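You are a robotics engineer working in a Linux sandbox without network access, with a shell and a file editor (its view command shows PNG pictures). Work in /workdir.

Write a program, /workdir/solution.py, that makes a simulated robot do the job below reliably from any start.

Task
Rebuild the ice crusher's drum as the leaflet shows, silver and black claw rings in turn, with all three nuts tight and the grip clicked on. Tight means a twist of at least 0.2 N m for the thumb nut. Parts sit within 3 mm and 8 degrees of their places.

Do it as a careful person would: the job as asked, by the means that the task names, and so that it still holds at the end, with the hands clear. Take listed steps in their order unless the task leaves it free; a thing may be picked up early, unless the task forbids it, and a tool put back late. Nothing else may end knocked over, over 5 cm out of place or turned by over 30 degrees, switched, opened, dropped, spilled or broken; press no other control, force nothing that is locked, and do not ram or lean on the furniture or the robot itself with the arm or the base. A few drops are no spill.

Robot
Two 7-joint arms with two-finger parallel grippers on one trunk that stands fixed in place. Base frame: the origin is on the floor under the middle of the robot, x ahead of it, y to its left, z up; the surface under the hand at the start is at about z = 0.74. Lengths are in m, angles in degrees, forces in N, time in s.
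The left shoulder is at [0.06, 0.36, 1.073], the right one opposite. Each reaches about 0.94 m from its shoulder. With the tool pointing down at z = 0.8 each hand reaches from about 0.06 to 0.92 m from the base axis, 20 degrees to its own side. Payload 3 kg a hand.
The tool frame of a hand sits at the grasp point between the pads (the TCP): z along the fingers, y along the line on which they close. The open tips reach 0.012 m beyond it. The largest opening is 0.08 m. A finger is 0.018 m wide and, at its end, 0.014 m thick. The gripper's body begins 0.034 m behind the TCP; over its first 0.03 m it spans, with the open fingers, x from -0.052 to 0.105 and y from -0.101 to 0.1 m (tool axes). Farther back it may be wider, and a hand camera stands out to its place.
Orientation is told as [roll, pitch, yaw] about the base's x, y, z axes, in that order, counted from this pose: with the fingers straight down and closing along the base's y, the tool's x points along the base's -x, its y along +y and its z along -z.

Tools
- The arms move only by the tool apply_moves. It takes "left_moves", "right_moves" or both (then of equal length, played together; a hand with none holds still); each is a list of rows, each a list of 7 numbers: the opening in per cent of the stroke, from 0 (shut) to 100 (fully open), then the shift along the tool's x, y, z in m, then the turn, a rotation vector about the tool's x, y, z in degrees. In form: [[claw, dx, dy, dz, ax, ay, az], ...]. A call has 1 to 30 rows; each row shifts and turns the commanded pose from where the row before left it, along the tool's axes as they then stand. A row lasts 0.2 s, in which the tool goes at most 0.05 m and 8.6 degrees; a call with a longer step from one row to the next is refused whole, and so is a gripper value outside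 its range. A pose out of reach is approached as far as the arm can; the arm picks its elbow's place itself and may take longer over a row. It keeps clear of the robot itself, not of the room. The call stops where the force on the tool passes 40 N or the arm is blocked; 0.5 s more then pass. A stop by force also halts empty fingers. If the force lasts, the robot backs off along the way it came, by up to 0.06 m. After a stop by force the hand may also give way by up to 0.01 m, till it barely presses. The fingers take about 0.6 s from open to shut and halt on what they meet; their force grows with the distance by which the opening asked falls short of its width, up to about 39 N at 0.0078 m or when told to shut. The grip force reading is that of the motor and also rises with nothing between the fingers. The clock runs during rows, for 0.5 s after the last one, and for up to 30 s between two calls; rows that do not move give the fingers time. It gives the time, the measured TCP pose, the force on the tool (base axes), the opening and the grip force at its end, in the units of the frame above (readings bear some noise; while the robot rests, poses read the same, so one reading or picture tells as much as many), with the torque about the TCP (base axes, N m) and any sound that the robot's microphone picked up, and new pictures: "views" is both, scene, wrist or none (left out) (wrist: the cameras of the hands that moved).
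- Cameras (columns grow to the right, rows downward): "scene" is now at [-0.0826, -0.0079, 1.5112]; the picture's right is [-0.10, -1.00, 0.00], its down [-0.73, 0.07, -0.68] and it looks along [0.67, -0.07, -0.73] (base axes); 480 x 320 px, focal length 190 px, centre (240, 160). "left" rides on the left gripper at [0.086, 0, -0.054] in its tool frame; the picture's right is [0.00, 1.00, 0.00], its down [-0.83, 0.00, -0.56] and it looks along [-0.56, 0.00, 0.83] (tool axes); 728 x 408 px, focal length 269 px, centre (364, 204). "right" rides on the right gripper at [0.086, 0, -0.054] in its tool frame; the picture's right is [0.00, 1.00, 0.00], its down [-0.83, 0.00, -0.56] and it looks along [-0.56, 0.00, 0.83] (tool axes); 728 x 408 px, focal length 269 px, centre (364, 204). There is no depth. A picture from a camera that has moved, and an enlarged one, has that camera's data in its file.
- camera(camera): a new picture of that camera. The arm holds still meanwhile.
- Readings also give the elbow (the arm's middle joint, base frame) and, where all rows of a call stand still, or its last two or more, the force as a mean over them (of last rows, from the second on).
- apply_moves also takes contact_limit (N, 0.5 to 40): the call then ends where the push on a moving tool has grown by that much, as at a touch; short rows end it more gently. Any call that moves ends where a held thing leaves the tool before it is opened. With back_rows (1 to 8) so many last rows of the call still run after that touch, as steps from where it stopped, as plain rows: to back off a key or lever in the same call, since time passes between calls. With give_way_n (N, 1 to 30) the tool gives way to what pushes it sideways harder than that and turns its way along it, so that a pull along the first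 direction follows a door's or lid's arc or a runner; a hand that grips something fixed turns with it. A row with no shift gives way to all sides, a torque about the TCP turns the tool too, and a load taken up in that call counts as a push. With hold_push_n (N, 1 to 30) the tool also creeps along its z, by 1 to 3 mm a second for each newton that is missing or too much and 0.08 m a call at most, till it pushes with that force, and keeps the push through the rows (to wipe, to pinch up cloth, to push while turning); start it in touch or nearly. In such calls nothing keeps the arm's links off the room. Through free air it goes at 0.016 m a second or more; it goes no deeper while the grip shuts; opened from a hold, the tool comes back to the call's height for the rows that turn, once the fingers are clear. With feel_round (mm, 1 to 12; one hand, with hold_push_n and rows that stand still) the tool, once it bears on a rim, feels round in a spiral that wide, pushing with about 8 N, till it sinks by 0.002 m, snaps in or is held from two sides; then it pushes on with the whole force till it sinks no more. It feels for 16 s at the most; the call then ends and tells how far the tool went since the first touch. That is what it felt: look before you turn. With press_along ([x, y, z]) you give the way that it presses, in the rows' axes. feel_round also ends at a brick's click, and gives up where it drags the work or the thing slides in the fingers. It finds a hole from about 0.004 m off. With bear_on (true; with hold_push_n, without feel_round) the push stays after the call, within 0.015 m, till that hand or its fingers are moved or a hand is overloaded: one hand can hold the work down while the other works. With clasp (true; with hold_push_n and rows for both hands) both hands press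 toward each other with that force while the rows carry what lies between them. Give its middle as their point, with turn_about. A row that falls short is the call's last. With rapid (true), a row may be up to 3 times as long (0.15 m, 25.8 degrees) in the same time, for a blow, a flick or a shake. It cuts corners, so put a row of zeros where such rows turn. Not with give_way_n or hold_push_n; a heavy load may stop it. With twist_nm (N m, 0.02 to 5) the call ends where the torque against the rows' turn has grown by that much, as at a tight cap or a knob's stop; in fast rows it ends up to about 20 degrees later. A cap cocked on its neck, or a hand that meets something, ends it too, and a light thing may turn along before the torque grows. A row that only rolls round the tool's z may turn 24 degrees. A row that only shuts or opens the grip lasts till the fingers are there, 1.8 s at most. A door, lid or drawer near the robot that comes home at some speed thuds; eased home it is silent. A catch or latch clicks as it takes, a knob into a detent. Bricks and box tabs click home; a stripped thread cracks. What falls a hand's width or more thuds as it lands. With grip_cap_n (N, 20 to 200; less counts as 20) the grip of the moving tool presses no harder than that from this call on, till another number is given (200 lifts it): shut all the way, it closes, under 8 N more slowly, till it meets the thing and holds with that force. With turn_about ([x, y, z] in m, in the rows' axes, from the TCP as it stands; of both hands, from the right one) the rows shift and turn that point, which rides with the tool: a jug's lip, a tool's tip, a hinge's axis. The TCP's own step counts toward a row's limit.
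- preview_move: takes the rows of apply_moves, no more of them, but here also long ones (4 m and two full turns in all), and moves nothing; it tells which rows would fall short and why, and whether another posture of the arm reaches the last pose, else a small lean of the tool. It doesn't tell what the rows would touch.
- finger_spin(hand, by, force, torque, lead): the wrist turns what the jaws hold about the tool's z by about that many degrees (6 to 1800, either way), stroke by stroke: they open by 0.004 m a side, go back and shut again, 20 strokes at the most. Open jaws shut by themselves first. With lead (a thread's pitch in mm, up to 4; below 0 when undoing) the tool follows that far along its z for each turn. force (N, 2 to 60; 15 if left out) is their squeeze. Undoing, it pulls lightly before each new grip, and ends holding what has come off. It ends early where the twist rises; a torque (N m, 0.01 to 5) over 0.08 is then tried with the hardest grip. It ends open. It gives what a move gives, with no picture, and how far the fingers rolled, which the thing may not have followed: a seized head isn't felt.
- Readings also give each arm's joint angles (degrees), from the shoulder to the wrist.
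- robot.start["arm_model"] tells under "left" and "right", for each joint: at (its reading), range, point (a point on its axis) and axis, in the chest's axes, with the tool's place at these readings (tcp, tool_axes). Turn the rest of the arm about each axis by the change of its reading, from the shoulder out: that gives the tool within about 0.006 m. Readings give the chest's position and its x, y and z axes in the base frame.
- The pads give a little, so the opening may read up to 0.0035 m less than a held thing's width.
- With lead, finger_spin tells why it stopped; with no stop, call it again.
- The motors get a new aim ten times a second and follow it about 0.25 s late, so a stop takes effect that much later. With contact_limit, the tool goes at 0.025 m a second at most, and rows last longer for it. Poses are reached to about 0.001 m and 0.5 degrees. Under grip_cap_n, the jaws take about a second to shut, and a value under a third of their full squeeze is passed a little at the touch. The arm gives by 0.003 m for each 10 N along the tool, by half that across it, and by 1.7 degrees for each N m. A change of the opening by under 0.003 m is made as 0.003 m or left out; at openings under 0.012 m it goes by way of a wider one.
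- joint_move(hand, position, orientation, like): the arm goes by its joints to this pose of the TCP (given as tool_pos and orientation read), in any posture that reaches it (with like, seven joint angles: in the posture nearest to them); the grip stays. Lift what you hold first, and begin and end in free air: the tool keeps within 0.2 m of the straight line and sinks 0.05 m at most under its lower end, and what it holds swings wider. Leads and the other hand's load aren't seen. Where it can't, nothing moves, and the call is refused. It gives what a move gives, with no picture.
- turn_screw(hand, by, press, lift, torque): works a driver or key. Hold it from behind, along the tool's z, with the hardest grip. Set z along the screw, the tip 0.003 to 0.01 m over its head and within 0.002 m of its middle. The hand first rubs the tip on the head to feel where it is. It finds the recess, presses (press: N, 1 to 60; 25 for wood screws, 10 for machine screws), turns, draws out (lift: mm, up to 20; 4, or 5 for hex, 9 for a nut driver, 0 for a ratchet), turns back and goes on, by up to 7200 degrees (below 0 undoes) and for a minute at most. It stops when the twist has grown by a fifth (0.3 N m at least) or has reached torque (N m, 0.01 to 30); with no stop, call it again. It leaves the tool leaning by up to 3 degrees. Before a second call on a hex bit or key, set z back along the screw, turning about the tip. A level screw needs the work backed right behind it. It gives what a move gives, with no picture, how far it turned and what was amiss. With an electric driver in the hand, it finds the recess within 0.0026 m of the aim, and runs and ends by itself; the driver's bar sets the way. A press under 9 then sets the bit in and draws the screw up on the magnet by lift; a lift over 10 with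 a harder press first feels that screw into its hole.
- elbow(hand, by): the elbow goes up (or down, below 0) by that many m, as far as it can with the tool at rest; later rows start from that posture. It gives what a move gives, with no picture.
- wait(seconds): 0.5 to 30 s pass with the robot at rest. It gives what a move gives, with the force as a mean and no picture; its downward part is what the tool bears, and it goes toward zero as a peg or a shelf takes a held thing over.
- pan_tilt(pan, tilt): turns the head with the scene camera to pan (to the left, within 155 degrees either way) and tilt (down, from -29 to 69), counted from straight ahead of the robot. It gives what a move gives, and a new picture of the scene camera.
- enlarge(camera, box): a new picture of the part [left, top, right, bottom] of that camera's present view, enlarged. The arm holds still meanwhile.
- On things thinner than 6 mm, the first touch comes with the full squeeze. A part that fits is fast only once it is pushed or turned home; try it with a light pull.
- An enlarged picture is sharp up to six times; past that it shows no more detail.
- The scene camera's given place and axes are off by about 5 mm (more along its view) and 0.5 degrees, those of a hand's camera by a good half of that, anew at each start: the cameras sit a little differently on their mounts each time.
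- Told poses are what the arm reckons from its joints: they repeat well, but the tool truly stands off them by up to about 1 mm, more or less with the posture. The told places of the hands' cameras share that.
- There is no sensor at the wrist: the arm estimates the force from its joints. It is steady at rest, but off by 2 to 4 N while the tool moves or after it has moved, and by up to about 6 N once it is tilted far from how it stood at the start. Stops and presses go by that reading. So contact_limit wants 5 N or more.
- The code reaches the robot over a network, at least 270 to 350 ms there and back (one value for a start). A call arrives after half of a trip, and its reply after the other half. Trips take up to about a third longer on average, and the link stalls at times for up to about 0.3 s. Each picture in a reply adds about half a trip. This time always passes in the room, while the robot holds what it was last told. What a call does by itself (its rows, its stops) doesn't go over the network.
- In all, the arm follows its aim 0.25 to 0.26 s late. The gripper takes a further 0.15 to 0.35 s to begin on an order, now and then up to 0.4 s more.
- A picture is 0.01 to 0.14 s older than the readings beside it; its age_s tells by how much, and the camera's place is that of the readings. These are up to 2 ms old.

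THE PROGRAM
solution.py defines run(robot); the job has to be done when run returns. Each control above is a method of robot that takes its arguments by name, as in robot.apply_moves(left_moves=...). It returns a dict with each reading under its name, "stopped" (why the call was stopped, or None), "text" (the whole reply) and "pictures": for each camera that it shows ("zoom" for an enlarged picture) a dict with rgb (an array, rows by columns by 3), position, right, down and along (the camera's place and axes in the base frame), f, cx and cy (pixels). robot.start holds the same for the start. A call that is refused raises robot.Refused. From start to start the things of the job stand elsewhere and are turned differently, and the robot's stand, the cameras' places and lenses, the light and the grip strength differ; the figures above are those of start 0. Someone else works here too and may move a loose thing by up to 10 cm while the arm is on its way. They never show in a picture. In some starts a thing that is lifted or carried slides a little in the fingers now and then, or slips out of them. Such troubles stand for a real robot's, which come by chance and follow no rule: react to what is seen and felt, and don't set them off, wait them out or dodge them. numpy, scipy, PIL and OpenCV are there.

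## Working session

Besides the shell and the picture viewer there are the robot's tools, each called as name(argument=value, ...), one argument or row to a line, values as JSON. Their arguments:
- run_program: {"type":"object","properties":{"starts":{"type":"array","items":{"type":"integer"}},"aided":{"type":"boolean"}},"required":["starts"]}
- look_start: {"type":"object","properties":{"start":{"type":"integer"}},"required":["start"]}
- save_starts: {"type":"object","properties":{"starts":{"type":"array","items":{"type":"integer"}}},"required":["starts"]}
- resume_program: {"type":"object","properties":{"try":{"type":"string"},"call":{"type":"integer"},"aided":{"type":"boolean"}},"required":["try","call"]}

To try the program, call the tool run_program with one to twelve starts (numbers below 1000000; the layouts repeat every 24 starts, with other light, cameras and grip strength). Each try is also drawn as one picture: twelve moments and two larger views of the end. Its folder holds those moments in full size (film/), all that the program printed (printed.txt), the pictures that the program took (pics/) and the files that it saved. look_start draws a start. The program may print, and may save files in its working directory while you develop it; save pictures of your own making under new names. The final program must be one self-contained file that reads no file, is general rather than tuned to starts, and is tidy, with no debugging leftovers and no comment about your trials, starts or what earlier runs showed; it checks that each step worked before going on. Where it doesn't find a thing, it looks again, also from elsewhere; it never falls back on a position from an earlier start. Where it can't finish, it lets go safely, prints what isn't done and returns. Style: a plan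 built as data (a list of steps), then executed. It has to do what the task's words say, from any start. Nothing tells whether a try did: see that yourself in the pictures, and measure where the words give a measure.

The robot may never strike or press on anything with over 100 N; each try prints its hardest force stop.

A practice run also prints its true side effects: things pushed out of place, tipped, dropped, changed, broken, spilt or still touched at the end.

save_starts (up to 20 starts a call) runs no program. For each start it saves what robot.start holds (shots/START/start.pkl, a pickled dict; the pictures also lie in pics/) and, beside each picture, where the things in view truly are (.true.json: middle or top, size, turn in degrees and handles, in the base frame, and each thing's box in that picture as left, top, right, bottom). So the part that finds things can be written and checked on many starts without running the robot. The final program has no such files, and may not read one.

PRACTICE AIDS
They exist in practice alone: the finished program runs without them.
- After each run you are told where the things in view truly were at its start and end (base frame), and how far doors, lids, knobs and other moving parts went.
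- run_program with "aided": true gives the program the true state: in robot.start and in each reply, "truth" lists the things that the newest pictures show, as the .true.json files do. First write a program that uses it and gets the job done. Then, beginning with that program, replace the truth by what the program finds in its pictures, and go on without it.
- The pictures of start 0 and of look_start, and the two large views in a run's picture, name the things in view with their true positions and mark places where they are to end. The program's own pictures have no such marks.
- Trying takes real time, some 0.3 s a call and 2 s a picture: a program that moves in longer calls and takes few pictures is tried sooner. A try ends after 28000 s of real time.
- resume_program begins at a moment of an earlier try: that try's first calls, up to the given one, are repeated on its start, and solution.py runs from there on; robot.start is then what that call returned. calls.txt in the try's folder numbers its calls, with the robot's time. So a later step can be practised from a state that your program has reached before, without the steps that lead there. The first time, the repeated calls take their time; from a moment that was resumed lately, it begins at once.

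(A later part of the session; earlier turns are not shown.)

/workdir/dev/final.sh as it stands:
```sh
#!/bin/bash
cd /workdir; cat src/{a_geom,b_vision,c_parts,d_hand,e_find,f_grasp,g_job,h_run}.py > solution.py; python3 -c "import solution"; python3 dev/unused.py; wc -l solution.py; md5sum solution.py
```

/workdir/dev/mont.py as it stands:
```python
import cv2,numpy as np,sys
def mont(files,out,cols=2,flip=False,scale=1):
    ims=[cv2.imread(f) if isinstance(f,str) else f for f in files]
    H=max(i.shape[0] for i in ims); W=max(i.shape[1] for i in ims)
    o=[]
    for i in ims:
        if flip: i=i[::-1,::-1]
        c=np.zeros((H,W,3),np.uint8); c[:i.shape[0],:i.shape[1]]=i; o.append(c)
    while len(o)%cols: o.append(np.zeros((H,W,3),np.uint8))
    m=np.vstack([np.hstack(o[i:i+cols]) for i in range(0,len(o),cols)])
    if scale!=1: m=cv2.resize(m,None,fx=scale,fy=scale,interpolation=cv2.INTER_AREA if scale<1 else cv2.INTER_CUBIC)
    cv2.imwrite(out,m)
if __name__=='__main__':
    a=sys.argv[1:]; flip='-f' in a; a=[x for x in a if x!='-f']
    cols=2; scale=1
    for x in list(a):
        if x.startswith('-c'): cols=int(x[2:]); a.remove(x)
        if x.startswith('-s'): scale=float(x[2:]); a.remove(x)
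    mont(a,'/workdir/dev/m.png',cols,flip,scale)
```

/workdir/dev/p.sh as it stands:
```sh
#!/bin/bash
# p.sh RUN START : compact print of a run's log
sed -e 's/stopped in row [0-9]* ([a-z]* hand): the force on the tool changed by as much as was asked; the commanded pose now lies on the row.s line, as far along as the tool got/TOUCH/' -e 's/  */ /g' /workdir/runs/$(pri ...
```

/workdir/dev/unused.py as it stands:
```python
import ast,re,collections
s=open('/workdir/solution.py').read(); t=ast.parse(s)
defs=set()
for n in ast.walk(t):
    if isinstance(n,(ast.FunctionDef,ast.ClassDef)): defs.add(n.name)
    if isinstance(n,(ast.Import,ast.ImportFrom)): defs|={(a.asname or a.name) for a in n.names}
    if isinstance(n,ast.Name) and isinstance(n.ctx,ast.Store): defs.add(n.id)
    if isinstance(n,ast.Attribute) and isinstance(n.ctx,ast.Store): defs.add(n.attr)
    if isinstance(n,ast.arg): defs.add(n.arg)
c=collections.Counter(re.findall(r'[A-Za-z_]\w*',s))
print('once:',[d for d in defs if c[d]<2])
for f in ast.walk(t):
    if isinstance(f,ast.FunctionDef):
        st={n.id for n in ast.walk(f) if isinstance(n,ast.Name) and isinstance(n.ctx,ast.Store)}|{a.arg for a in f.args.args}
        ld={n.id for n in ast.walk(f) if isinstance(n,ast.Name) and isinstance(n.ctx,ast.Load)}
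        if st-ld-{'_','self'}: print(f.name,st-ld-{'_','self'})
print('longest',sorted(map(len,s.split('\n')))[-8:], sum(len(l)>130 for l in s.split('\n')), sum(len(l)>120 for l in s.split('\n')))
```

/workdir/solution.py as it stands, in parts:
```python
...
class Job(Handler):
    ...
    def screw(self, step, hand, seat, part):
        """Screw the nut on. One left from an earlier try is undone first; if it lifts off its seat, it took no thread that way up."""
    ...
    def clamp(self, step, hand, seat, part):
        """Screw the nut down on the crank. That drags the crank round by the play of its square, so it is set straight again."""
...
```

resume_program(
  try="031_start12",
  call=886,
  aided=true,
)

```text
start 12: the program ran to its end; ended at 4213 s after 855 calls; force stops 0; side effects: none; picture: runs/037_start12/film.png
truly, at the start (base frame, m): silver claw ring middle [0.588, 0.376, 0.759], turned 44.0 degrees; comb piece middle [0.57, -0.162, 0.759], turned 78.0 degrees; black claw ring middle [0.713, 0.287, 0.759], turned 112.0 degrees; comb piece middle [0.614, -0.231, 0.759], turned -94.0 degrees; silver claw ring middle [0.861, 0.363, 0.759], turned -124.0 degrees; comb piece middle [0.651, -0.053, 0.759], turned -135.0 degrees; black claw ring middle [0.592, 0.248, 0.759], turned -159.0 degrees; comb piece middle [0.718, -0.231, 0.759], turned -88.0 degrees; silver claw ring middle [0.82, 0.255, 0.759], turned -22.0 degrees; comb piece middle [0.822, -0.159, 0.759], turned -86.0 degrees; black claw ring middle [0.71, 0.407, 0.759], turned -79.0 degrees; comb piece middle [0.82, -0.273, 0.759], turned 34.0 degrees; top plate middle [0.813, -0.065, 0.757], turned 96.0 degrees; brass bush middle [0.504, -0.031, 0.751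], turned -123.0 degrees; crank arm middle [0.538, 0.126, 0.75], turned 86.0 degrees; thumb nut middle [0.559, -0.01, 0.753], turned -90.0 degrees
truly, at the end (base frame, m): silver claw ring middle [0.758, 0.064, 0.801], turned -89.0 degrees; comb piece middle [0.758, 0.029, 0.801], turned -89.0 degrees; black claw ring middle [0.758, 0.065, 0.815], turned 91.0 degrees; comb piece middle [0.758, 0.03, 0.815], turned -89.0 degrees; silver claw ring middle [0.758, 0.065, 0.829], turned -151.0 degrees; comb piece middle [0.758, 0.029, 0.787], turned -89.0 degrees; black claw ring middle [0.758, 0.064, 0.787], turned -90.0 degrees; comb piece middle [0.758, 0.03, 0.843], turned -89.0 degrees; silver claw ring middle [0.758, 0.065, 0.773], turned -90.0 degrees; comb piece middle [0.758, 0.029, 0.773], turned -89.0 degrees; black claw ring middle [0.758, 0.065, 0.843], turned 148.0 degrees; comb piece middle [0.758, 0.029, 0.829], turned -89.0 degrees; top plate middle [0.758, 0.047, 0.855], turned -89.0 degrees; brass bush middle [0.758, 0.065, 0.862], turned -137.0 degrees; crank arm middle [0.759, 0.104, 0.888], turned -91.0 degrees; thumb nut middle [0.758, 0.065, 0.897], turned -121.0 degrees
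  0.   -89.34]
  base 0.77 [758.34  64.74 872.11  -0.7    0.07 -90.84]
  check 0.26 [ 0.16 -0.34 -2.35 -3.04  7.52  0.04]
  base 0.74 [759.03  64.   764.37   0.15  -0.14 -89.53]
  base 0.83 [758.52  64.07 872.52  -0.37  -0.22 -90.45]
  check 0.13 [-1.66  1.11 20.06  1.03 -3.56  0.05]
  base 0.80 [757.86  66.86 765.65   0.     0.14 -89.43]
  base 0.86 [758.07  66.2  872.78   0.14   0.62 -90.48]
  check 0.22 [-1.02 -0.06  2.34 12.96  1.06  0.94]
  scrutiny grip [ 817. -183.  768.] tilt 0 merit -0.33 -> [ 817. -183.  772.] tilt 1 score 0.48 ok
survey 3970s [758.03  65.98 765.05   0.     0.   -89.43] 1 of 1 dark []
4003s grip: right home at [ 815. -184.  784.] spin 30 [ 14. -26.] in part [-1. -1. 32.] lean 30 skew 0 w 22 open 34 crowd 0.0 
  inspect 0.78 [ 813.49 -183.41  752.44    0.      0.05   -0.92] 
   ! r 4020s [766.9  23.4 969.3] F [1.2 1.4 0.2] w 0.0 heard: thud stopped in row 10 (right hand): the held thing left the tool; the commanded pose is now the measured one
grip: the hand was stopped on its way: stopped in row 10 (right hand): the held thing left the tool; the commanded pose is now the measured one
  base 0.58 [757.87  64.77 765.13  -0.09   0.02 -89.35]
  base 0.80 [757.9   64.81 872.78  -0.24   0.51 -90.33]
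  check 0.21 [ -2.22   1.1   23.33 -11.25   2.21   0.66]
  base 0.70 [759.07  63.83 765.03   0.26  -0.22 -89.56]
  base 0.80 [758.63  63.79 872.72  -0.18   0.18 -90.29]
  check 0.11 [-0.84  0.65 21.39  1.67 -6.43 -0.  ]
  base 0.82 [757.92  66.89 765.71  -0.     0.12 -89.47]
  base 0.85 [757.97  66.13 872.97   0.13   0.51 -90.52]
  check 0.20 [ 0.51  0.94 -0.51 14.95 -0.31  0.69]
survey 4090s [758.11  66.03 765.08   0.     0.   -89.47] 1 of 1 dark []
4090s grip: right over at [757. -54. 774.] spin 128 [11. 10.] in part [ 3. 11. 20.] lean 90 skew -15 w 40 open 58 crowd 0.0 
  inspect 0.74 [765.09 -36.34 761.9   89.59   0.6  -36.96] 
  inhand 0.77 [ -4.99   0.49   0.85  -2.71  16.15 -13.73] w 42.1
  inhand 0.87 [-0.43  0.13  0.08  0.34  1.48  0.26] w 42.1
  inhand 0.96 [-0.89 -1.76  0.46 -0.92  0.5   0.73] w 44.8
  inhand 0.90 [-0.34 -0.04  0.15  0.51  0.34 -0.12] w 20.4
  base 0.79 [757.03  67.52 765.74  -0.21   0.2  -88.83]
  base 0.85 [757.93  66.02 872.41   0.3    0.43 -90.57]
  on post at 118.2
   ! l 4203s [758.8 145.5 936.3] F [-1.1  0.5  2.8] w 0.0 TOUCH
   ! l 4206s [759.2 145.4 935.4] F [-0.8  1.2  4.8] w 0.0 heard: snap TOUCH
  check 0.86 [ 0.55  1.45 -0.11 -0.47 -0.03 -2.21]
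grip DONE [('crank arm', [0.759, 0.104, 0.888], -91.0)]
```

```bash
cd /workdir; dev/p.sh 37 12 190 | grep -a -v -E "^ (base|inhand|inspect|check|scrutiny)|! short|push " | head -120
```

```text
mount left [-0.94 1.26 0.37 -0.11 0.09 0.16] 0.83
mount right [ 3.14 0.85 5.46 -0.07 -0.19 0.16] 0.72
survey 1802s [758. 64. 765.5 0. 0. -90. ] 5 of 5 dark []
1802s first rod nut: right aside at [ 596. -102. 766.] spin 75 [0. 0.] in part [ 0. 0. 14.] lean 0 skew 0 w 27 open 39 crowd 0.0 
 ! l 1906s [592.1 277.1 767.9] F [-2.3 -0.4 1.6] w 26.2 TOUCH
1909s set down nut [599.17 277.14 752. -0. 0. -0. ] tool [561.6 277.4 819.5 0. -30.2 0. ]
FLIPPED a good nut [599.17 277.14 752. -0. 0. -0. ]
1909s first rod nut: left home at [599. 278. 766.] spin -60 [-3. -1.] in part [-0. 0. 14.] lean 3 skew 0 w 27 open 39 crowd 0.0 
 ! l 1941s [788.2 17.6 884.5] F [-1.4 -0.3 0. ] w 26.0 TOUCH
 on post at 94.4
 spin 2010s [787. 17.1 877.9] [-0.03, -0.53, -0.04] fingers rolled: 1080.0 strokes: 7
 spin 2072s [785.9 17.3 880.9] [0.19, -0.33, -0.08] fingers rolled: 900.0 strokes: 6
 spin 2135s [787.1 18.3 882. ] [0.11, -0.45, 0.06] fingers rolled: 900.0 strokes: 6
 spin 2197s [786.5 17.5 882. ] [0.09, -0.42, -0.34] fingers rolled: 900.0 strokes: 6
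first rod nut: it has not come tight
 spin 2240s [787.2 17.3 878.9] [-0.1, -0.41, -0.1] fingers rolled: -250.0 strokes: 2 stopped: it has come off its thread and is still held
 ! r 2303s [ 592.9 -115.2 767.9] F [2.3 1.5 1.8] w 26.2 TOUCH
2307s set down nut [ 598.56 -112.14 752. 0. 0. 0. ] tool [ 566.6 -129.2 819.7 -0.2 -30.1 30.1]
first rod nut: it took no thread and has been turned over
survey 2680s [758.42 64.47 765.06 0. 0. -90.04] 5 of 5 dark [] 
 NEW nut [-137. -140. -7.] tilt 0 m0.43 
 NEW nut [ 74. -196. -11.] tilt 90 m0.10
2718s first rod nut: left home at [619. 202. 766.] spin -30 [-1. -2.] in part [-0. 0. 14.] lean 3 skew 0 w 27 open 39 crowd 0.0 
 ! l 2740s [787.3 17.3 880.5] F [-1.1 0.4 -0.3] w 25.4 TOUCH
 on post at 101.3
 spin 2808s [787.4 17.1 878.6] [-0.01, -0.37, -0.04] fingers rolled: 1100.0 strokes: 7
 spin 2880s [788.2 17.3 875.4] [0.01, -0.41, -0.16] fingers rolled: 842.0 strokes: 7 stopped: the twist at the wrist rose to the torque asked for
 spin 2897s [786.9 17.4 876. ] [0.15, -0.24, -0.02] fingers rolled: 69.0 strokes: 2 stopped: the twist at the wrist rose to the torque asked for
first rod nut DONE [('crank arm', [0.538, 0.126, 0.75], 86.0)]
survey 3007s [758.1 64.18 765.03 0. 0. -90.05] 4 of 4 dark []
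3007s second rod nut: right home at [ 602. -113. 766.] spin 75 [0. 0.] in part [ 0. 0. 14.] lean 0 skew 0 w 27 open 39 crowd 0.0 
 ! r 3062s [728.7 16.3 883.1] F [0.9 0.6 2. ] w 25.7 TOUCH
 on post at 100.6
 spin 3131s [728.1 18. 877.1] [-0.07, -0.02, 0.15] fingers rolled: 1050.0 strokes: 7
 spin 3194s [728.3 17.3 873.5] [-0.11, 0.13, 0.24] fingers rolled: 900.0 strokes: 6
 spin 3219s [728.2 17.2 874.3] [-0.27, 0.2, 0.12] fingers rolled: 47.0 strokes: 2 stopped: the twist at the wrist rose to the torque asked for
 spin 3232s [728.5 16.7 874.4] [-0.01, -0.02, 0.1] fingers rolled: 17.0 strokes: 2 stopped: the twist at the wrist rose to the torque asked for
second rod nut DONE [('crank arm', [0.538, 0.126, 0.75], 86.0)]
3234s crank: right over at [547. 104. 757.] spin 85 [2. 1.] in part [-60. -7. 5.] lean 90 skew 0 w 9 open 13 crowd 2.4 
3241s crank: NO CHOICE
crank: there is no way to get at the crank
survey 3285s [760.15 63.59 766.43 0. 0. -90.74] 3 of 3 dark []
3319s crank: left over at [547. 101. 759.] spin -95 [18. -1.] in part [-63. -10. 5.] lean 90 skew 0 w 9 open 13 crowd 0.5 
 ! l 3330s [546.6 102.6 762.2] F [-4.9 -2.4 1.1] w 12.5 TOUCH
 ! r 3379s [ 519.6 -220.3 1119.8] F [ 0.8 0.7 -0.1] w 0.0 heard: thud, thud stopped (right hand): the held thing left the tool; the commanded pose is now the measured one
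crank: the hand was stopped on its way: stopped (right hand): the held thing left the tool; the commanded pose is now the measured one
survey 3449s [758.94 64.81 765.04 0. 0. -90.06] 3 of 3 dark [] 
 NEW crank [ 238. -225. -10.] tilt 0 m0.16
3482s crank: left home at [ 536. -134. 754.] spin -123 [ 0. -0.] in part [ 0. 0. 14.] lean 0 skew 0 w 24 open 36 crowd 0.0 
 ! l 3511s [757.4 61.5 901.4] F [-3.3 0.1 -0.4] w 22.7 TOUCH
 on post at 107.8
crank DONE [('crank arm', [0.759, 0.104, 0.886], -90.0)]
3523s thumb nut: right aside at [561. -10. 762.] spin 0 [ 0. -5.] in part [0. 8. 6.] lean 90 skew 0 w 27 open 39 crowd 1.8 
3528s thumb nut: right aside at [560. -11. 763.] spin -1 [-0. -1.] in part [ 0. 10. 6.] lean 90 skew 0 w 27 open 39 crowd 1.6 
 ! r 3550s [ 604.1 -113. 771. ] F [0.4 1.3 2.3] w 25.1 TOUCH
3552s set down nut [ 602.49 -113.01 752. -0. 0. -0. ] tool [ 647.3 -113.6 813.5 -0. 44.7 0.1]
3559s thumb nut: left home at [ 602. -113. 766.] spin -90 [ 0. -0.] in part [ 0. 0. 14.] lean 0 skew 0 w 27 open 39 crowd 0.0 
 ! l 3581s [759.1 65. 916.4] F [-3.7 -0.1 1. ] w 25.4 TOUCH
 on post at 131.9
 spin 3649s [758.5 63.8 909.3] [0.06, -0.17, -0.29] fingers rolled: 1050.0 strokes: 7
 spin 3712s [758.8 64.2 904.9] [-0.01, -0.27, -0.21] fingers rolled: 900.0 strokes: 6
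 spin 3737s [758.3 64.2 905.1] [-0.11, -0.24, -0.35] fingers rolled: 135.0 strokes: 3 stopped: the twist at the wrist rose to the torque asked for
 spin 3750s [758.6 64.3 905.1] [0.01, -0.29, -0.18] fingers rolled: 2.0 strokes: 2 stopped: the twist at the wrist rose to the torque asked for
thumb nut DONE [('crank arm', [0.758, 0.104, 0.888], -91.0)]
3788s grip: left over at [671. 132. 766.] spin 11 [ 0. -0.] in part [ 0. 3. 12.] lean 90 skew 0 w 22 open 34 crowd 0.5 
 ! r 3859s [ 519.6 -213.4 1116.9] F [0.2 2. 0.4] w 0.0 heard: thud stopped (right hand): the held thing left the tool; the commanded pose is now the measured one
grip: the hand was stopped on its way: stopped (right hand): the held thing left the tool; the commanded pose is now the measured one
survey 3970s [758.03 65.98 765.05 0. 0. -89.43] 1 of 1 dark []
4003s grip: right home at [ 815. -184. 784.] spin 30 [ 14. -26.] in part [-1. -1. 32.] lean 30 skew 0 w 22 open 34 crowd 0.0 
 ! r 4020s [766.9 23.4 969.3] F [1.2 1.4 0.2] w 0.0 heard: thud stopped in row 10 (right hand): the held thing left the tool; the commanded pose is now the measured one
grip: the hand was stopped on its way: stopped in row 10 (right hand): the held thing left the tool; the commanded pose is now the measured one
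survey 4090s [758.11 66.03 765.08 0. 0. -89.47] 1 of 1 dark []
4090s grip: right over at [757. -54. 774.] spin 128 [11. 10.] in part [ 3. 11. 20.] lean 90 skew -15 w 40 open 58 crowd 0.0 
 on post at 118.2
 ! l 4203s [758.8 145.5 936.3] F [-1.1 0.5 2.8] w 0.0 TOUCH
 ! l 4206s [759.2 145.4 935.4] F [-0.8 1.2 4.8] w 0.0 heard: snap TOUCH
grip DONE [('crank arm', [0.759, 0.104, 0.888], -91.0)]
```

```bash
cd /workdir && nproc && free -g | head -2 && df -h . | tail -1
rm -rf src_bak_038; cp -r src src_bak_038; dev/final.sh; grep -n "^    def attempt" -A26 solution.py
```

```text
2
               total        used        free      shared  buff/cache   available
Mem:               3           0           3           0           0           3
/dev/vda        252G   11G   72G  13% /
once: []
slide {'part', 'seat'}
longest [134, 136, 136, 137, 139, 139, 140, 144] 17 80
2143 solution.py
dca7e1ce8ef0bcfb45985127c13e93d1  solution.py
2091:    def attempt(self, step):
2092-        """One try at a step. A later try first looks at the post, if the part got so far, and else at the whole table."""
2093-        hand, seat, part = self.sight(step) if self.at_post else (None, None, None)
2094-        above = part is not None and step.finish == "slide" and part[2, 3] > seat[2, 3] + step.slack
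2095-        caught = Part(step.kind, part, step.shape) if above else None
2096-        if self.tries > bool(caught) and (part is None or caught):
2097-            self.survey(caught)
2098-        if part is None or caught:
2099-            self.at_post = bool(caught)
2100-            hand = self.pick_caught(step, caught) if caught else self.pick(step)
2101-            self.at_post = True
2102-            seat, part = self.put_on(step, hand), hand.carried
2103-            if step.finish == "press" and hand.stretch(upright(seat[:3, 3] + 0.11 * UP)) > 0.9:
2104-                self.withdraw(step, hand)
2105-                hand, seat, part = self.sight(step)
2106-            if part is None:
2107-                raise Trouble("it is not on its post")
2108-        getattr(self, step.finish)(step, hand, seat, part)
2109-        felt_home = step.kind is NUT
2110-        part = self.on_post(step, hand, seat, 0.5 if felt_home else 0.38)
2111-        if not felt_home if part is None else part[2, 3] > seat[2, 3] + step.slack:
2112-            raise Trouble("it is not on its seat")
2113-
2114-    def persist(self, name, work):
2115-        """Do a piece of work, in several tries if need be."""
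2116-        self.misses, self.at_post = [], False
2117-        for hand in self.hands:
```

run_program(
  starts=[18,19,20,21,22,23],
)

```text
start 18: the program ran to its end; ended at 1750 s after 638 calls; force stops 2, the hardest at 42 N; side effects: none; picture: runs/038_start18/film.png
truly, at the start (base frame, m): silver claw ring middle [0.604, 0.245, 0.759], turned 31.0 degrees; comb piece middle [0.527, -0.41, 0.747], turned 125.0 degrees; black claw ring middle [0.718, 0.105, 0.759], turned -73.0 degrees; comb piece middle [0.619, -0.399, 0.759], turned -161.0 degrees; silver claw ring middle [0.884, 0.242, 0.754], turned -106.0 degrees; comb piece middle [0.715, -0.281, 0.759], turned 172.0 degrees; black claw ring middle [0.556, 0.113, 0.756], turned -42.0 degrees; comb piece middle [0.718, -0.381, 0.759], turned -88.0 degrees; silver claw ring middle [0.82, 0.105, 0.759], turned -22.0 degrees; comb piece middle [0.822, -0.309, 0.759], turned -86.0 degrees; black claw ring middle [0.729, 0.205, 0.759], turned -148.0 degrees; comb piece middle [0.824, -0.381, 0.759], turned -93.0 degrees; top plate middle [0.813, -0.229, 0.757], turned -90.0 degrees; brass bush middle [0.708, -0.196, 0.763], turned -28.0 degrees; crank arm middle [0.621, -0.046, 0.767], turned -95.0 degrees; thumb nut middle [0.59, -0.233, 0.758], turned -35.0 degrees
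truly, at the end (base frame, m): silver claw ring middle [0.757, -0.085, 0.801], turned -30.0 degrees; comb piece middle [0.757, -0.12, 0.829], turned -90.0 degrees; black claw ring middle [0.757, -0.084, 0.815], turned -91.0 degrees; comb piece middle [0.756, -0.12, 0.801], turned -90.0 degrees; silver claw ring middle [0.757, -0.084, 0.829], turned -150.0 degrees; comb piece middle [0.757, -0.12, 0.815], turned -90.0 degrees; black claw ring middle [0.757, -0.084, 0.787], turned -87.0 degrees; comb piece middle [0.757, -0.12, 0.843], turned -90.0 degrees; silver claw ring middle [0.757, -0.084, 0.773], turned -30.0 degrees; comb piece middle [0.757, -0.12, 0.773], turned -90.0 degrees; black claw ring middle [0.757, -0.084, 0.843], turned 150.0 degrees; comb piece middle [0.757, -0.12, 0.787], turned -90.0 degrees; top plate middle [0.756, -0.102, 0.855], turned -90.0 degrees; brass bush middle [0.757, -0.084, 0.862], turned -12.0 degrees; crank arm middle [0.757, -0.045, 0.888], turned -90.0 degrees; thumb nut middle [0.787, -0.131, 0.866], turned 108.0 degrees
comb 6: the hand was stopped on its way: it fell short
thumb nut: the nut is not where it was seen
thumb nut: the nut is not where it was seen
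The drum is rebuilt.

start 19: the program ran to its end; ended at 2093 s after 732 calls; force stops 1, the hardest at 45 N; side effects: none; picture: runs/038_start19/film.png
truly, at the start (base frame, m): silver claw ring middle [0.515, 0.276, 0.758], turned 137.0 degrees; comb piece middle [0.562, -0.259, 0.759], turned -87.0 degrees; black claw ring middle [0.668, 0.155, 0.759], turned -73.0 degrees; comb piece middle [0.575, -0.37, 0.759], turned 175.0 degrees; silver claw ring middle [0.78, 0.309, 0.758], turned -11.0 degrees; comb piece middle [0.711, -0.257, 0.759], turned -89.0 degrees; black claw ring middle [0.566, 0.155, 0.759], turned -39.0 degrees; comb piece middle [0.48, -0.183, 0.747], turned 108.0 degrees; silver claw ring middle [0.77, 0.155, 0.759], turned -22.0 degrees; comb piece middle [0.661, -0.181, 0.759], turned -43.0 degrees; black claw ring middle [0.668, 0.255, 0.759], turned -5.0 degrees; comb piece middle [0.651, -0.349, 0.759], turned 9.0 degrees; top plate middle [0.769, -0.178, 0.757], turned -176.0 degrees; brass bush middle [0.772, -0.337, 0.763], turned -133.0 degrees; crank arm middle [0.577, -0.006, 0.767], turned 174.0 degrees; thumb nut middle [0.461, -0.11, 0.746], turned -96.0 degrees
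truly, at the end (base frame, m): silver claw ring middle [0.708, -0.036, 0.801], turned 25.0 degrees; comb piece middle [0.708, -0.071, 0.8], turned -90.0 degrees; black claw ring middle [0.708, -0.036, 0.815], turned -94.0 degrees; comb piece middle [0.708, -0.071, 0.828], turned -91.0 degrees; silver claw ring middle [0.708, -0.036, 0.829], turned -92.0 degrees; comb piece middle [0.708, -0.071, 0.786], turned -91.0 degrees; black claw ring middle [0.709, -0.036, 0.787], turned -32.0 degrees; comb piece middle [0.708, -0.071, 0.814], turned -90.0 degrees; silver claw ring middle [0.709, -0.036, 0.773], turned -91.0 degrees; comb piece middle [0.709, -0.071, 0.773], turned -91.0 degrees; black claw ring middle [0.709, -0.036, 0.843], turned -149.0 degrees; comb piece middle [0.708, -0.071, 0.842], turned -91.0 degrees; top plate middle [0.708, -0.053, 0.854], turned -91.0 degrees; brass bush middle [0.709, -0.035, 0.862], turned 41.0 degrees; crank arm middle [0.71, 0.003, 0.889], turned -91.0 degrees; thumb nut middle [0.738, -0.083, 0.865], turned 161.0 degrees
silver ring 3: the hand was stopped on its way: it fell short
silver ring 5: the hand was stopped on its way: stopped in row 5 (left hand): the held thing left the tool; the commanded pose is now the measured one
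comb 6: the comb has left the fingers
bush: the hand was stopped on its way: stopped in row 5 (right hand): the held thing left the tool; the commanded pose is now the measured one
thumb nut: the crank's pin is not to be seen
The drum is rebuilt.

start 20: the program ran to its end; ended at 1878 s after 689 calls; force stops 1, the hardest at 43 N; side effects: none; picture: runs/038_start20/film.png
truly, at the start (base frame, m): silver claw ring middle [0.566, 0.305, 0.759], turned -90.0 degrees; comb piece middle [0.658, -0.248, 0.759], turned 65.0 degrees; black claw ring middle [0.668, 0.205, 0.759], turned -73.0 degrees; comb piece middle [0.485, -0.303, 0.752], turned -63.0 degrees; silver claw ring middle [0.821, 0.329, 0.758], turned -116.0 degrees; comb piece middle [0.468, -0.139, 0.747], turned -30.0 degrees; black claw ring middle [0.566, 0.205, 0.759], turned -39.0 degrees; comb piece middle [0.542, -0.068, 0.759], turned 1.0 degrees; silver claw ring middle [0.771, 0.132, 0.759], turned 81.0 degrees; comb piece middle [0.772, -0.209, 0.759], turned -86.0 degrees; black claw ring middle [0.667, 0.344, 0.759], turned 168.0 degrees; comb piece middle [0.646, -0.168, 0.759], turned -97.0 degrees; top plate middle [0.763, -0.129, 0.757], turned -90.0 degrees; brass bush middle [0.464, 0.017, 0.751], turned 133.0 degrees; crank arm middle [0.571, 0.054, 0.767], turned -95.0 degrees; thumb nut middle [0.623, -0.048, 0.758], turned -75.0 degrees
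truly, at the end (base frame, m): silver claw ring middle [0.708, 0.014, 0.801], turned -91.0 degrees; comb piece middle [0.707, -0.021, 0.815], turned -91.0 degrees; black claw ring middle [0.708, 0.015, 0.815], turned -91.0 degrees; comb piece middle [0.707, -0.021, 0.829], turned -91.0 degrees; silver claw ring middle [0.707, 0.015, 0.829], turned -151.0 degrees; comb piece middle [0.707, -0.021, 0.773], turned -91.0 degrees; black claw ring middle [0.708, 0.015, 0.787], turned -32.0 degrees; comb piece middle [0.707, -0.021, 0.843], turned -90.0 degrees; silver claw ring middle [0.708, 0.015, 0.773], turned 28.0 degrees; comb piece middle [0.708, -0.021, 0.787], turned -91.0 degrees; black claw ring middle [0.708, 0.015, 0.843], turned 29.0 degrees; comb piece middle [0.707, -0.022, 0.801], turned -91.0 degrees; top plate middle [0.707, -0.003, 0.855], turned -91.0 degrees; brass bush middle [0.707, 0.015, 0.862], turned 133.0 degrees; crank arm middle [0.709, 0.054, 0.888], turned -91.0 degrees; thumb nut middle [0.737, -0.033, 0.866], turned 166.0 degrees
comb 1: the comb is not where it was seen
crank: the hand was stopped on its way: it fell short
grip: the right arm finds no way round
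The drum is rebuilt.

start 21: the program ran to its end; ended at 1468 s after 478 calls; force stops 1, the hardest at 44 N; side effects: none; picture: runs/038_start21/film.png
truly, at the start (base frame, m): silver claw ring middle [0.503, 0.054, 0.755], turned 172.0 degrees; comb piece middle [0.57, -0.259, 0.759], turned 149.0 degrees; black claw ring middle [0.668, 0.155, 0.759], turned -73.0 degrees; comb piece middle [0.462, -0.298, 0.747], turned -53.0 degrees; silver claw ring middle [0.776, 0.281, 0.759], turned 177.0 degrees; comb piece middle [0.668, -0.259, 0.759], turned -92.0 degrees; black claw ring middle [0.545, 0.172, 0.759], turned 85.0 degrees; comb piece middle [0.656, -0.344, 0.759], turned 161.0 degrees; silver claw ring middle [0.535, 0.272, 0.759], turned -65.0 degrees; comb piece middle [0.772, -0.259, 0.759], turned -86.0 degrees; black claw ring middle [0.668, 0.255, 0.759], turned -5.0 degrees; comb piece middle [0.774, -0.331, 0.759], turned -93.0 degrees; top plate middle [0.763, -0.178, 0.757], turned -90.0 degrees; brass bush middle [0.49, -0.159, 0.751], turned -147.0 degrees; crank arm middle [0.596, 0.062, 0.767], turned -84.0 degrees; thumb nut middle [0.566, -0.342, 0.758], turned -11.0 degrees
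truly, at the end (base frame, m): silver claw ring middle [0.708, -0.035, 0.829], turned -150.0 degrees; comb piece middle [0.707, -0.07, 0.829], turned -90.0 degrees; black claw ring middle [0.708, -0.035, 0.787], turned -89.0 degrees; comb piece middle [0.707, -0.07, 0.801], turned -90.0 degrees; silver claw ring middle [0.707, -0.035, 0.773], turned 30.0 degrees; comb piece middle [0.708, -0.071, 0.815], turned -90.0 degrees; black claw ring middle [0.708, -0.035, 0.815], turned 89.0 degrees; comb piece middle [0.708, -0.07, 0.843], turned -90.0 degrees; silver claw ring middle [0.707, -0.035, 0.801], turned 151.0 degrees; comb piece middle [0.708, -0.07, 0.787], turned -90.0 degrees; black claw ring middle [0.708, -0.034, 0.843], turned -30.0 degrees; comb piece middle [0.708, -0.07, 0.773], turned -90.0 degrees; top plate middle [0.707, -0.052, 0.855], turned -89.0 degrees; brass bush middle [0.707, -0.034, 0.861], turned -86.0 degrees; crank arm middle [0.708, 0.005, 0.887], turned -91.0 degrees; thumb nut middle [0.708, -0.034, 0.896], turned 79.0 degrees
The drum is rebuilt.

start 22: the program ran to its end; ended at 2513 s after 797 calls; force stops 1, the hardest at 46 N; side effects: none; picture: runs/038_start22/film.png
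truly, at the start (base frame, m): silver claw ring middle [0.616, 0.255, 0.759], turned -90.0 degrees; comb piece middle [0.57, -0.272, 0.759], turned 39.0 degrees; black claw ring middle [0.718, 0.155, 0.759], turned -73.0 degrees; comb piece middle [0.565, -0.381, 0.758], turned 134.0 degrees; silver claw ring middle [0.882, 0.271, 0.755], turned 98.0 degrees; comb piece middle [0.718, -0.259, 0.759], turned -92.0 degrees; black claw ring middle [0.582, 0.172, 0.759], turned 100.0 degrees; comb piece middle [0.718, -0.331, 0.759], turned -88.0 degrees; silver claw ring middle [0.822, 0.135, 0.759], turned 179.0 degrees; comb piece middle [0.732, -0.18, 0.759], turned 179.0 degrees; black claw ring middle [0.718, 0.255, 0.759], turned -5.0 degrees; comb piece middle [0.824, -0.331, 0.759], turned -93.0 degrees; top plate middle [0.813, -0.179, 0.757], turned -90.0 degrees; brass bush middle [0.538, -0.042, 0.751], turned 172.0 degrees; crank arm middle [0.597, 0.067, 0.767], turned -174.0 degrees; thumb nut middle [0.554, -0.09, 0.753], turned 94.0 degrees
truly, at the end (base frame, m): silver claw ring middle [0.757, -0.035, 0.801], turned -150.0 degrees; comb piece middle [0.757, -0.07, 0.815], turned -90.0 degrees; black claw ring middle [0.758, -0.034, 0.815], turned -90.0 degrees; comb piece middle [0.757, -0.069, 0.829], turned -90.0 degrees; silver claw ring middle [0.757, -0.034, 0.829], turned 30.0 degrees; comb piece middle [0.757, -0.069, 0.787], turned -90.0 degrees; black claw ring middle [0.757, -0.034, 0.787], turned 92.0 degrees; comb piece middle [0.757, -0.07, 0.843], turned -90.0 degrees; silver claw ring middle [0.757, -0.034, 0.773], turned 150.0 degrees; comb piece middle [0.757, -0.07, 0.801], turned -90.0 degrees; black claw ring middle [0.757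, -0.034, 0.843], turned -90.0 degrees; comb piece middle [0.757, -0.07, 0.773], turned -90.0 degrees; top plate middle [0.757, -0.052, 0.855], turned -90.0 degrees; brass bush middle [0.757, -0.034, 0.862], turned -159.0 degrees; crank arm middle [0.758, 0.005, 0.888], turned -91.0 degrees; thumb nut middle [0.757, -0.034, 0.897], turned -136.0 degrees
comb 3: the hand was stopped on its way: stopped in row 4 (right hand): the held thing left the tool; the commanded pose is now the measured one
thumb nut: the hand was stopped on its way: stopped in row 9 (right hand): the held thing left the tool; the commanded pose is now the measured one
thumb nut: it has not come tight
thumb nut: the hand was stopped on its way: stopped in row 14 (right hand): the held thing left the tool; the commanded pose is now the measured one
thumb nut: it has not come tight
thumb nut: it took no thread and has been turned over
The drum is rebuilt.

start 23: the program ran to its end; ended at 3000 s after 1347 calls; force stops 1, the hardest at 43 N; side effects: none; picture: runs/038_start23/film.png
truly, at the start (base frame, m): silver claw ring middle [0.7, 0.26, 0.759], turned 147.0 degrees; comb piece middle [0.581, -0.241, 0.759], turned 125.0 degrees; black claw ring middle [0.554, 0.05, 0.755], turned -7.0 degrees; comb piece middle [0.536, -0.358, 0.747], turned 168.0 degrees; silver claw ring middle [0.881, 0.293, 0.755], turned 28.0 degrees; comb piece middle [0.511, -0.11, 0.747], turned 98.0 degrees; black claw ring middle [0.588, 0.163, 0.759], turned -134.0 degrees; comb piece middle [0.649, -0.327, 0.759], turned 67.0 degrees; silver claw ring middle [0.838, 0.18, 0.759], turned -97.0 degrees; comb piece middle [0.822, -0.259, 0.759], turned -86.0 degrees; black claw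 ring middle [0.722, 0.14, 0.759], turned -16.0 degrees; comb piece middle [0.824, -0.331, 0.759], turned -93.0 degrees; top plate middle [0.813, -0.179, 0.757], turned -90.0 degrees; brass bush middle [0.515, -0.171, 0.751], turned 130.0 degrees; crank arm middle [0.621, 0.004, 0.767], turned -95.0 degrees; thumb nut middle [0.673, -0.122, 0.758], turned -79.0 degrees
truly, at the end (base frame, m): silver claw ring middle [0.758, -0.035, 0.801], turned 29.0 degrees; comb piece middle [0.757, -0.071, 0.801], turned -90.0 degrees; black claw ring middle [0.758, -0.034, 0.815], turned -31.0 degrees; comb piece middle [0.757, -0.07, 0.815], turned -91.0 degrees; silver claw ring middle [0.757, -0.035, 0.829], turned -31.0 degrees; comb piece middle [0.757, -0.07, 0.829], turned -91.0 degrees; black claw ring middle [0.757, -0.035, 0.787], turned -151.0 degrees; comb piece middle [0.757, -0.07, 0.843], turned -91.0 degrees; silver claw ring middle [0.757, -0.035, 0.773], turned -91.0 degrees; comb piece middle [0.757, -0.07, 0.773], turned -90.0 degrees; black claw ring middle [0.758, -0.035, 0.843], turned -31.0 degrees; comb piece middle [0.757, -0.071, 0.787], turned -91.0 degrees; top plate middle [0.757, -0.052, 0.855], turned -91.0 degrees; brass bush middle [0.758, -0.034, 0.862], turned 73.0 degrees; crank arm middle [0.758, 0.005, 0.886], turned -91.0 degrees; thumb nut middle [0.727, -0.081, 0.866], turned 70.0 degrees
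silver ring 1: the hand was stopped on its way: stopped in row 4 (left hand): the held thing left the tool; the commanded pose is now the measured one
first rod nut: it has not come tight
second rod nut: the hand was stopped on its way: stopped in row 5 (right hand): the held thing left the tool; the commanded pose is now the measured one
thumb nut: the fingers did not get at the nut
thumb nut: the fingers did not get at the nut
thumb nut: there is no way to get at the nut
thumb nut: the fingers did not get at the nut
thumb nut: the fingers did not get at the nut
thumb nut: the fingers did not get at the nut
thumb nut: the fingers did not get at the nut
thumb nut: the fingers did not get at the nut
Stopped: thumb nut failed 8 times. Not done: thumb nut, grip.
```

```bash
cd /workdir && ls runs/038_start23 runs/038_start23/film | head -40; python3 -c "
import cv2; print(cv2.imread('runs/038_start23/film.png').shape)
import glob
for f in sorted(glob.glob('runs/038_start23/film/*'))[-3:]: print(f,cv2.imread(f).shape)"
```

```text
runs/038_start23:
calls.txt
film
film.png
pics
printed.txt
solution.py

runs/038_start23/film:
00_0s.png
01_46s.png
02_134s.png
03_261s.png
04_418s.png
05_639s.png
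06_969s.png
07_1203s.png
08_1546s.png
09_2040s.png
10_2507s.png
11_3000s.png
(1000, 1280, 3)
runs/038_start23/film/09_2040s.png (400, 640, 3)
runs/038_start23/film/10_2507s.png (400, 640, 3)
runs/038_start23/film/11_3000s.png (400, 640, 3)
```

```bash
cd /workdir && cat > dev/ends.py <<'EOF'
import sys,cv2,glob,numpy as np
from mont import mont
out=[]
for d in sorted(glob.glob(f'/workdir/runs/{int(sys.argv[1]):03d}_start*'),key=lambda d:int(d.split('start')[1])):
    fs=sorted(glob.glob(d+'/pics/*_zoom.png'),key=lambda f:int(f.split('/')[-1].split('_')[0]))
    a=cv2.imread(d+'/film.png')[600:1000]
    b=cv2.resize(cv2.imread(fs[-1]),(713,400)); im=np.hstack([a,b]); cv2.putText(im,d.split('_')[-1],(1290,30),0,1,(0,255,0),2); out.append(im)
mont(out,'/tmp/m1.png',1,scale=0.75)
EOF
cd dev && python3 ends.py 38
```

```text
(no output)
```

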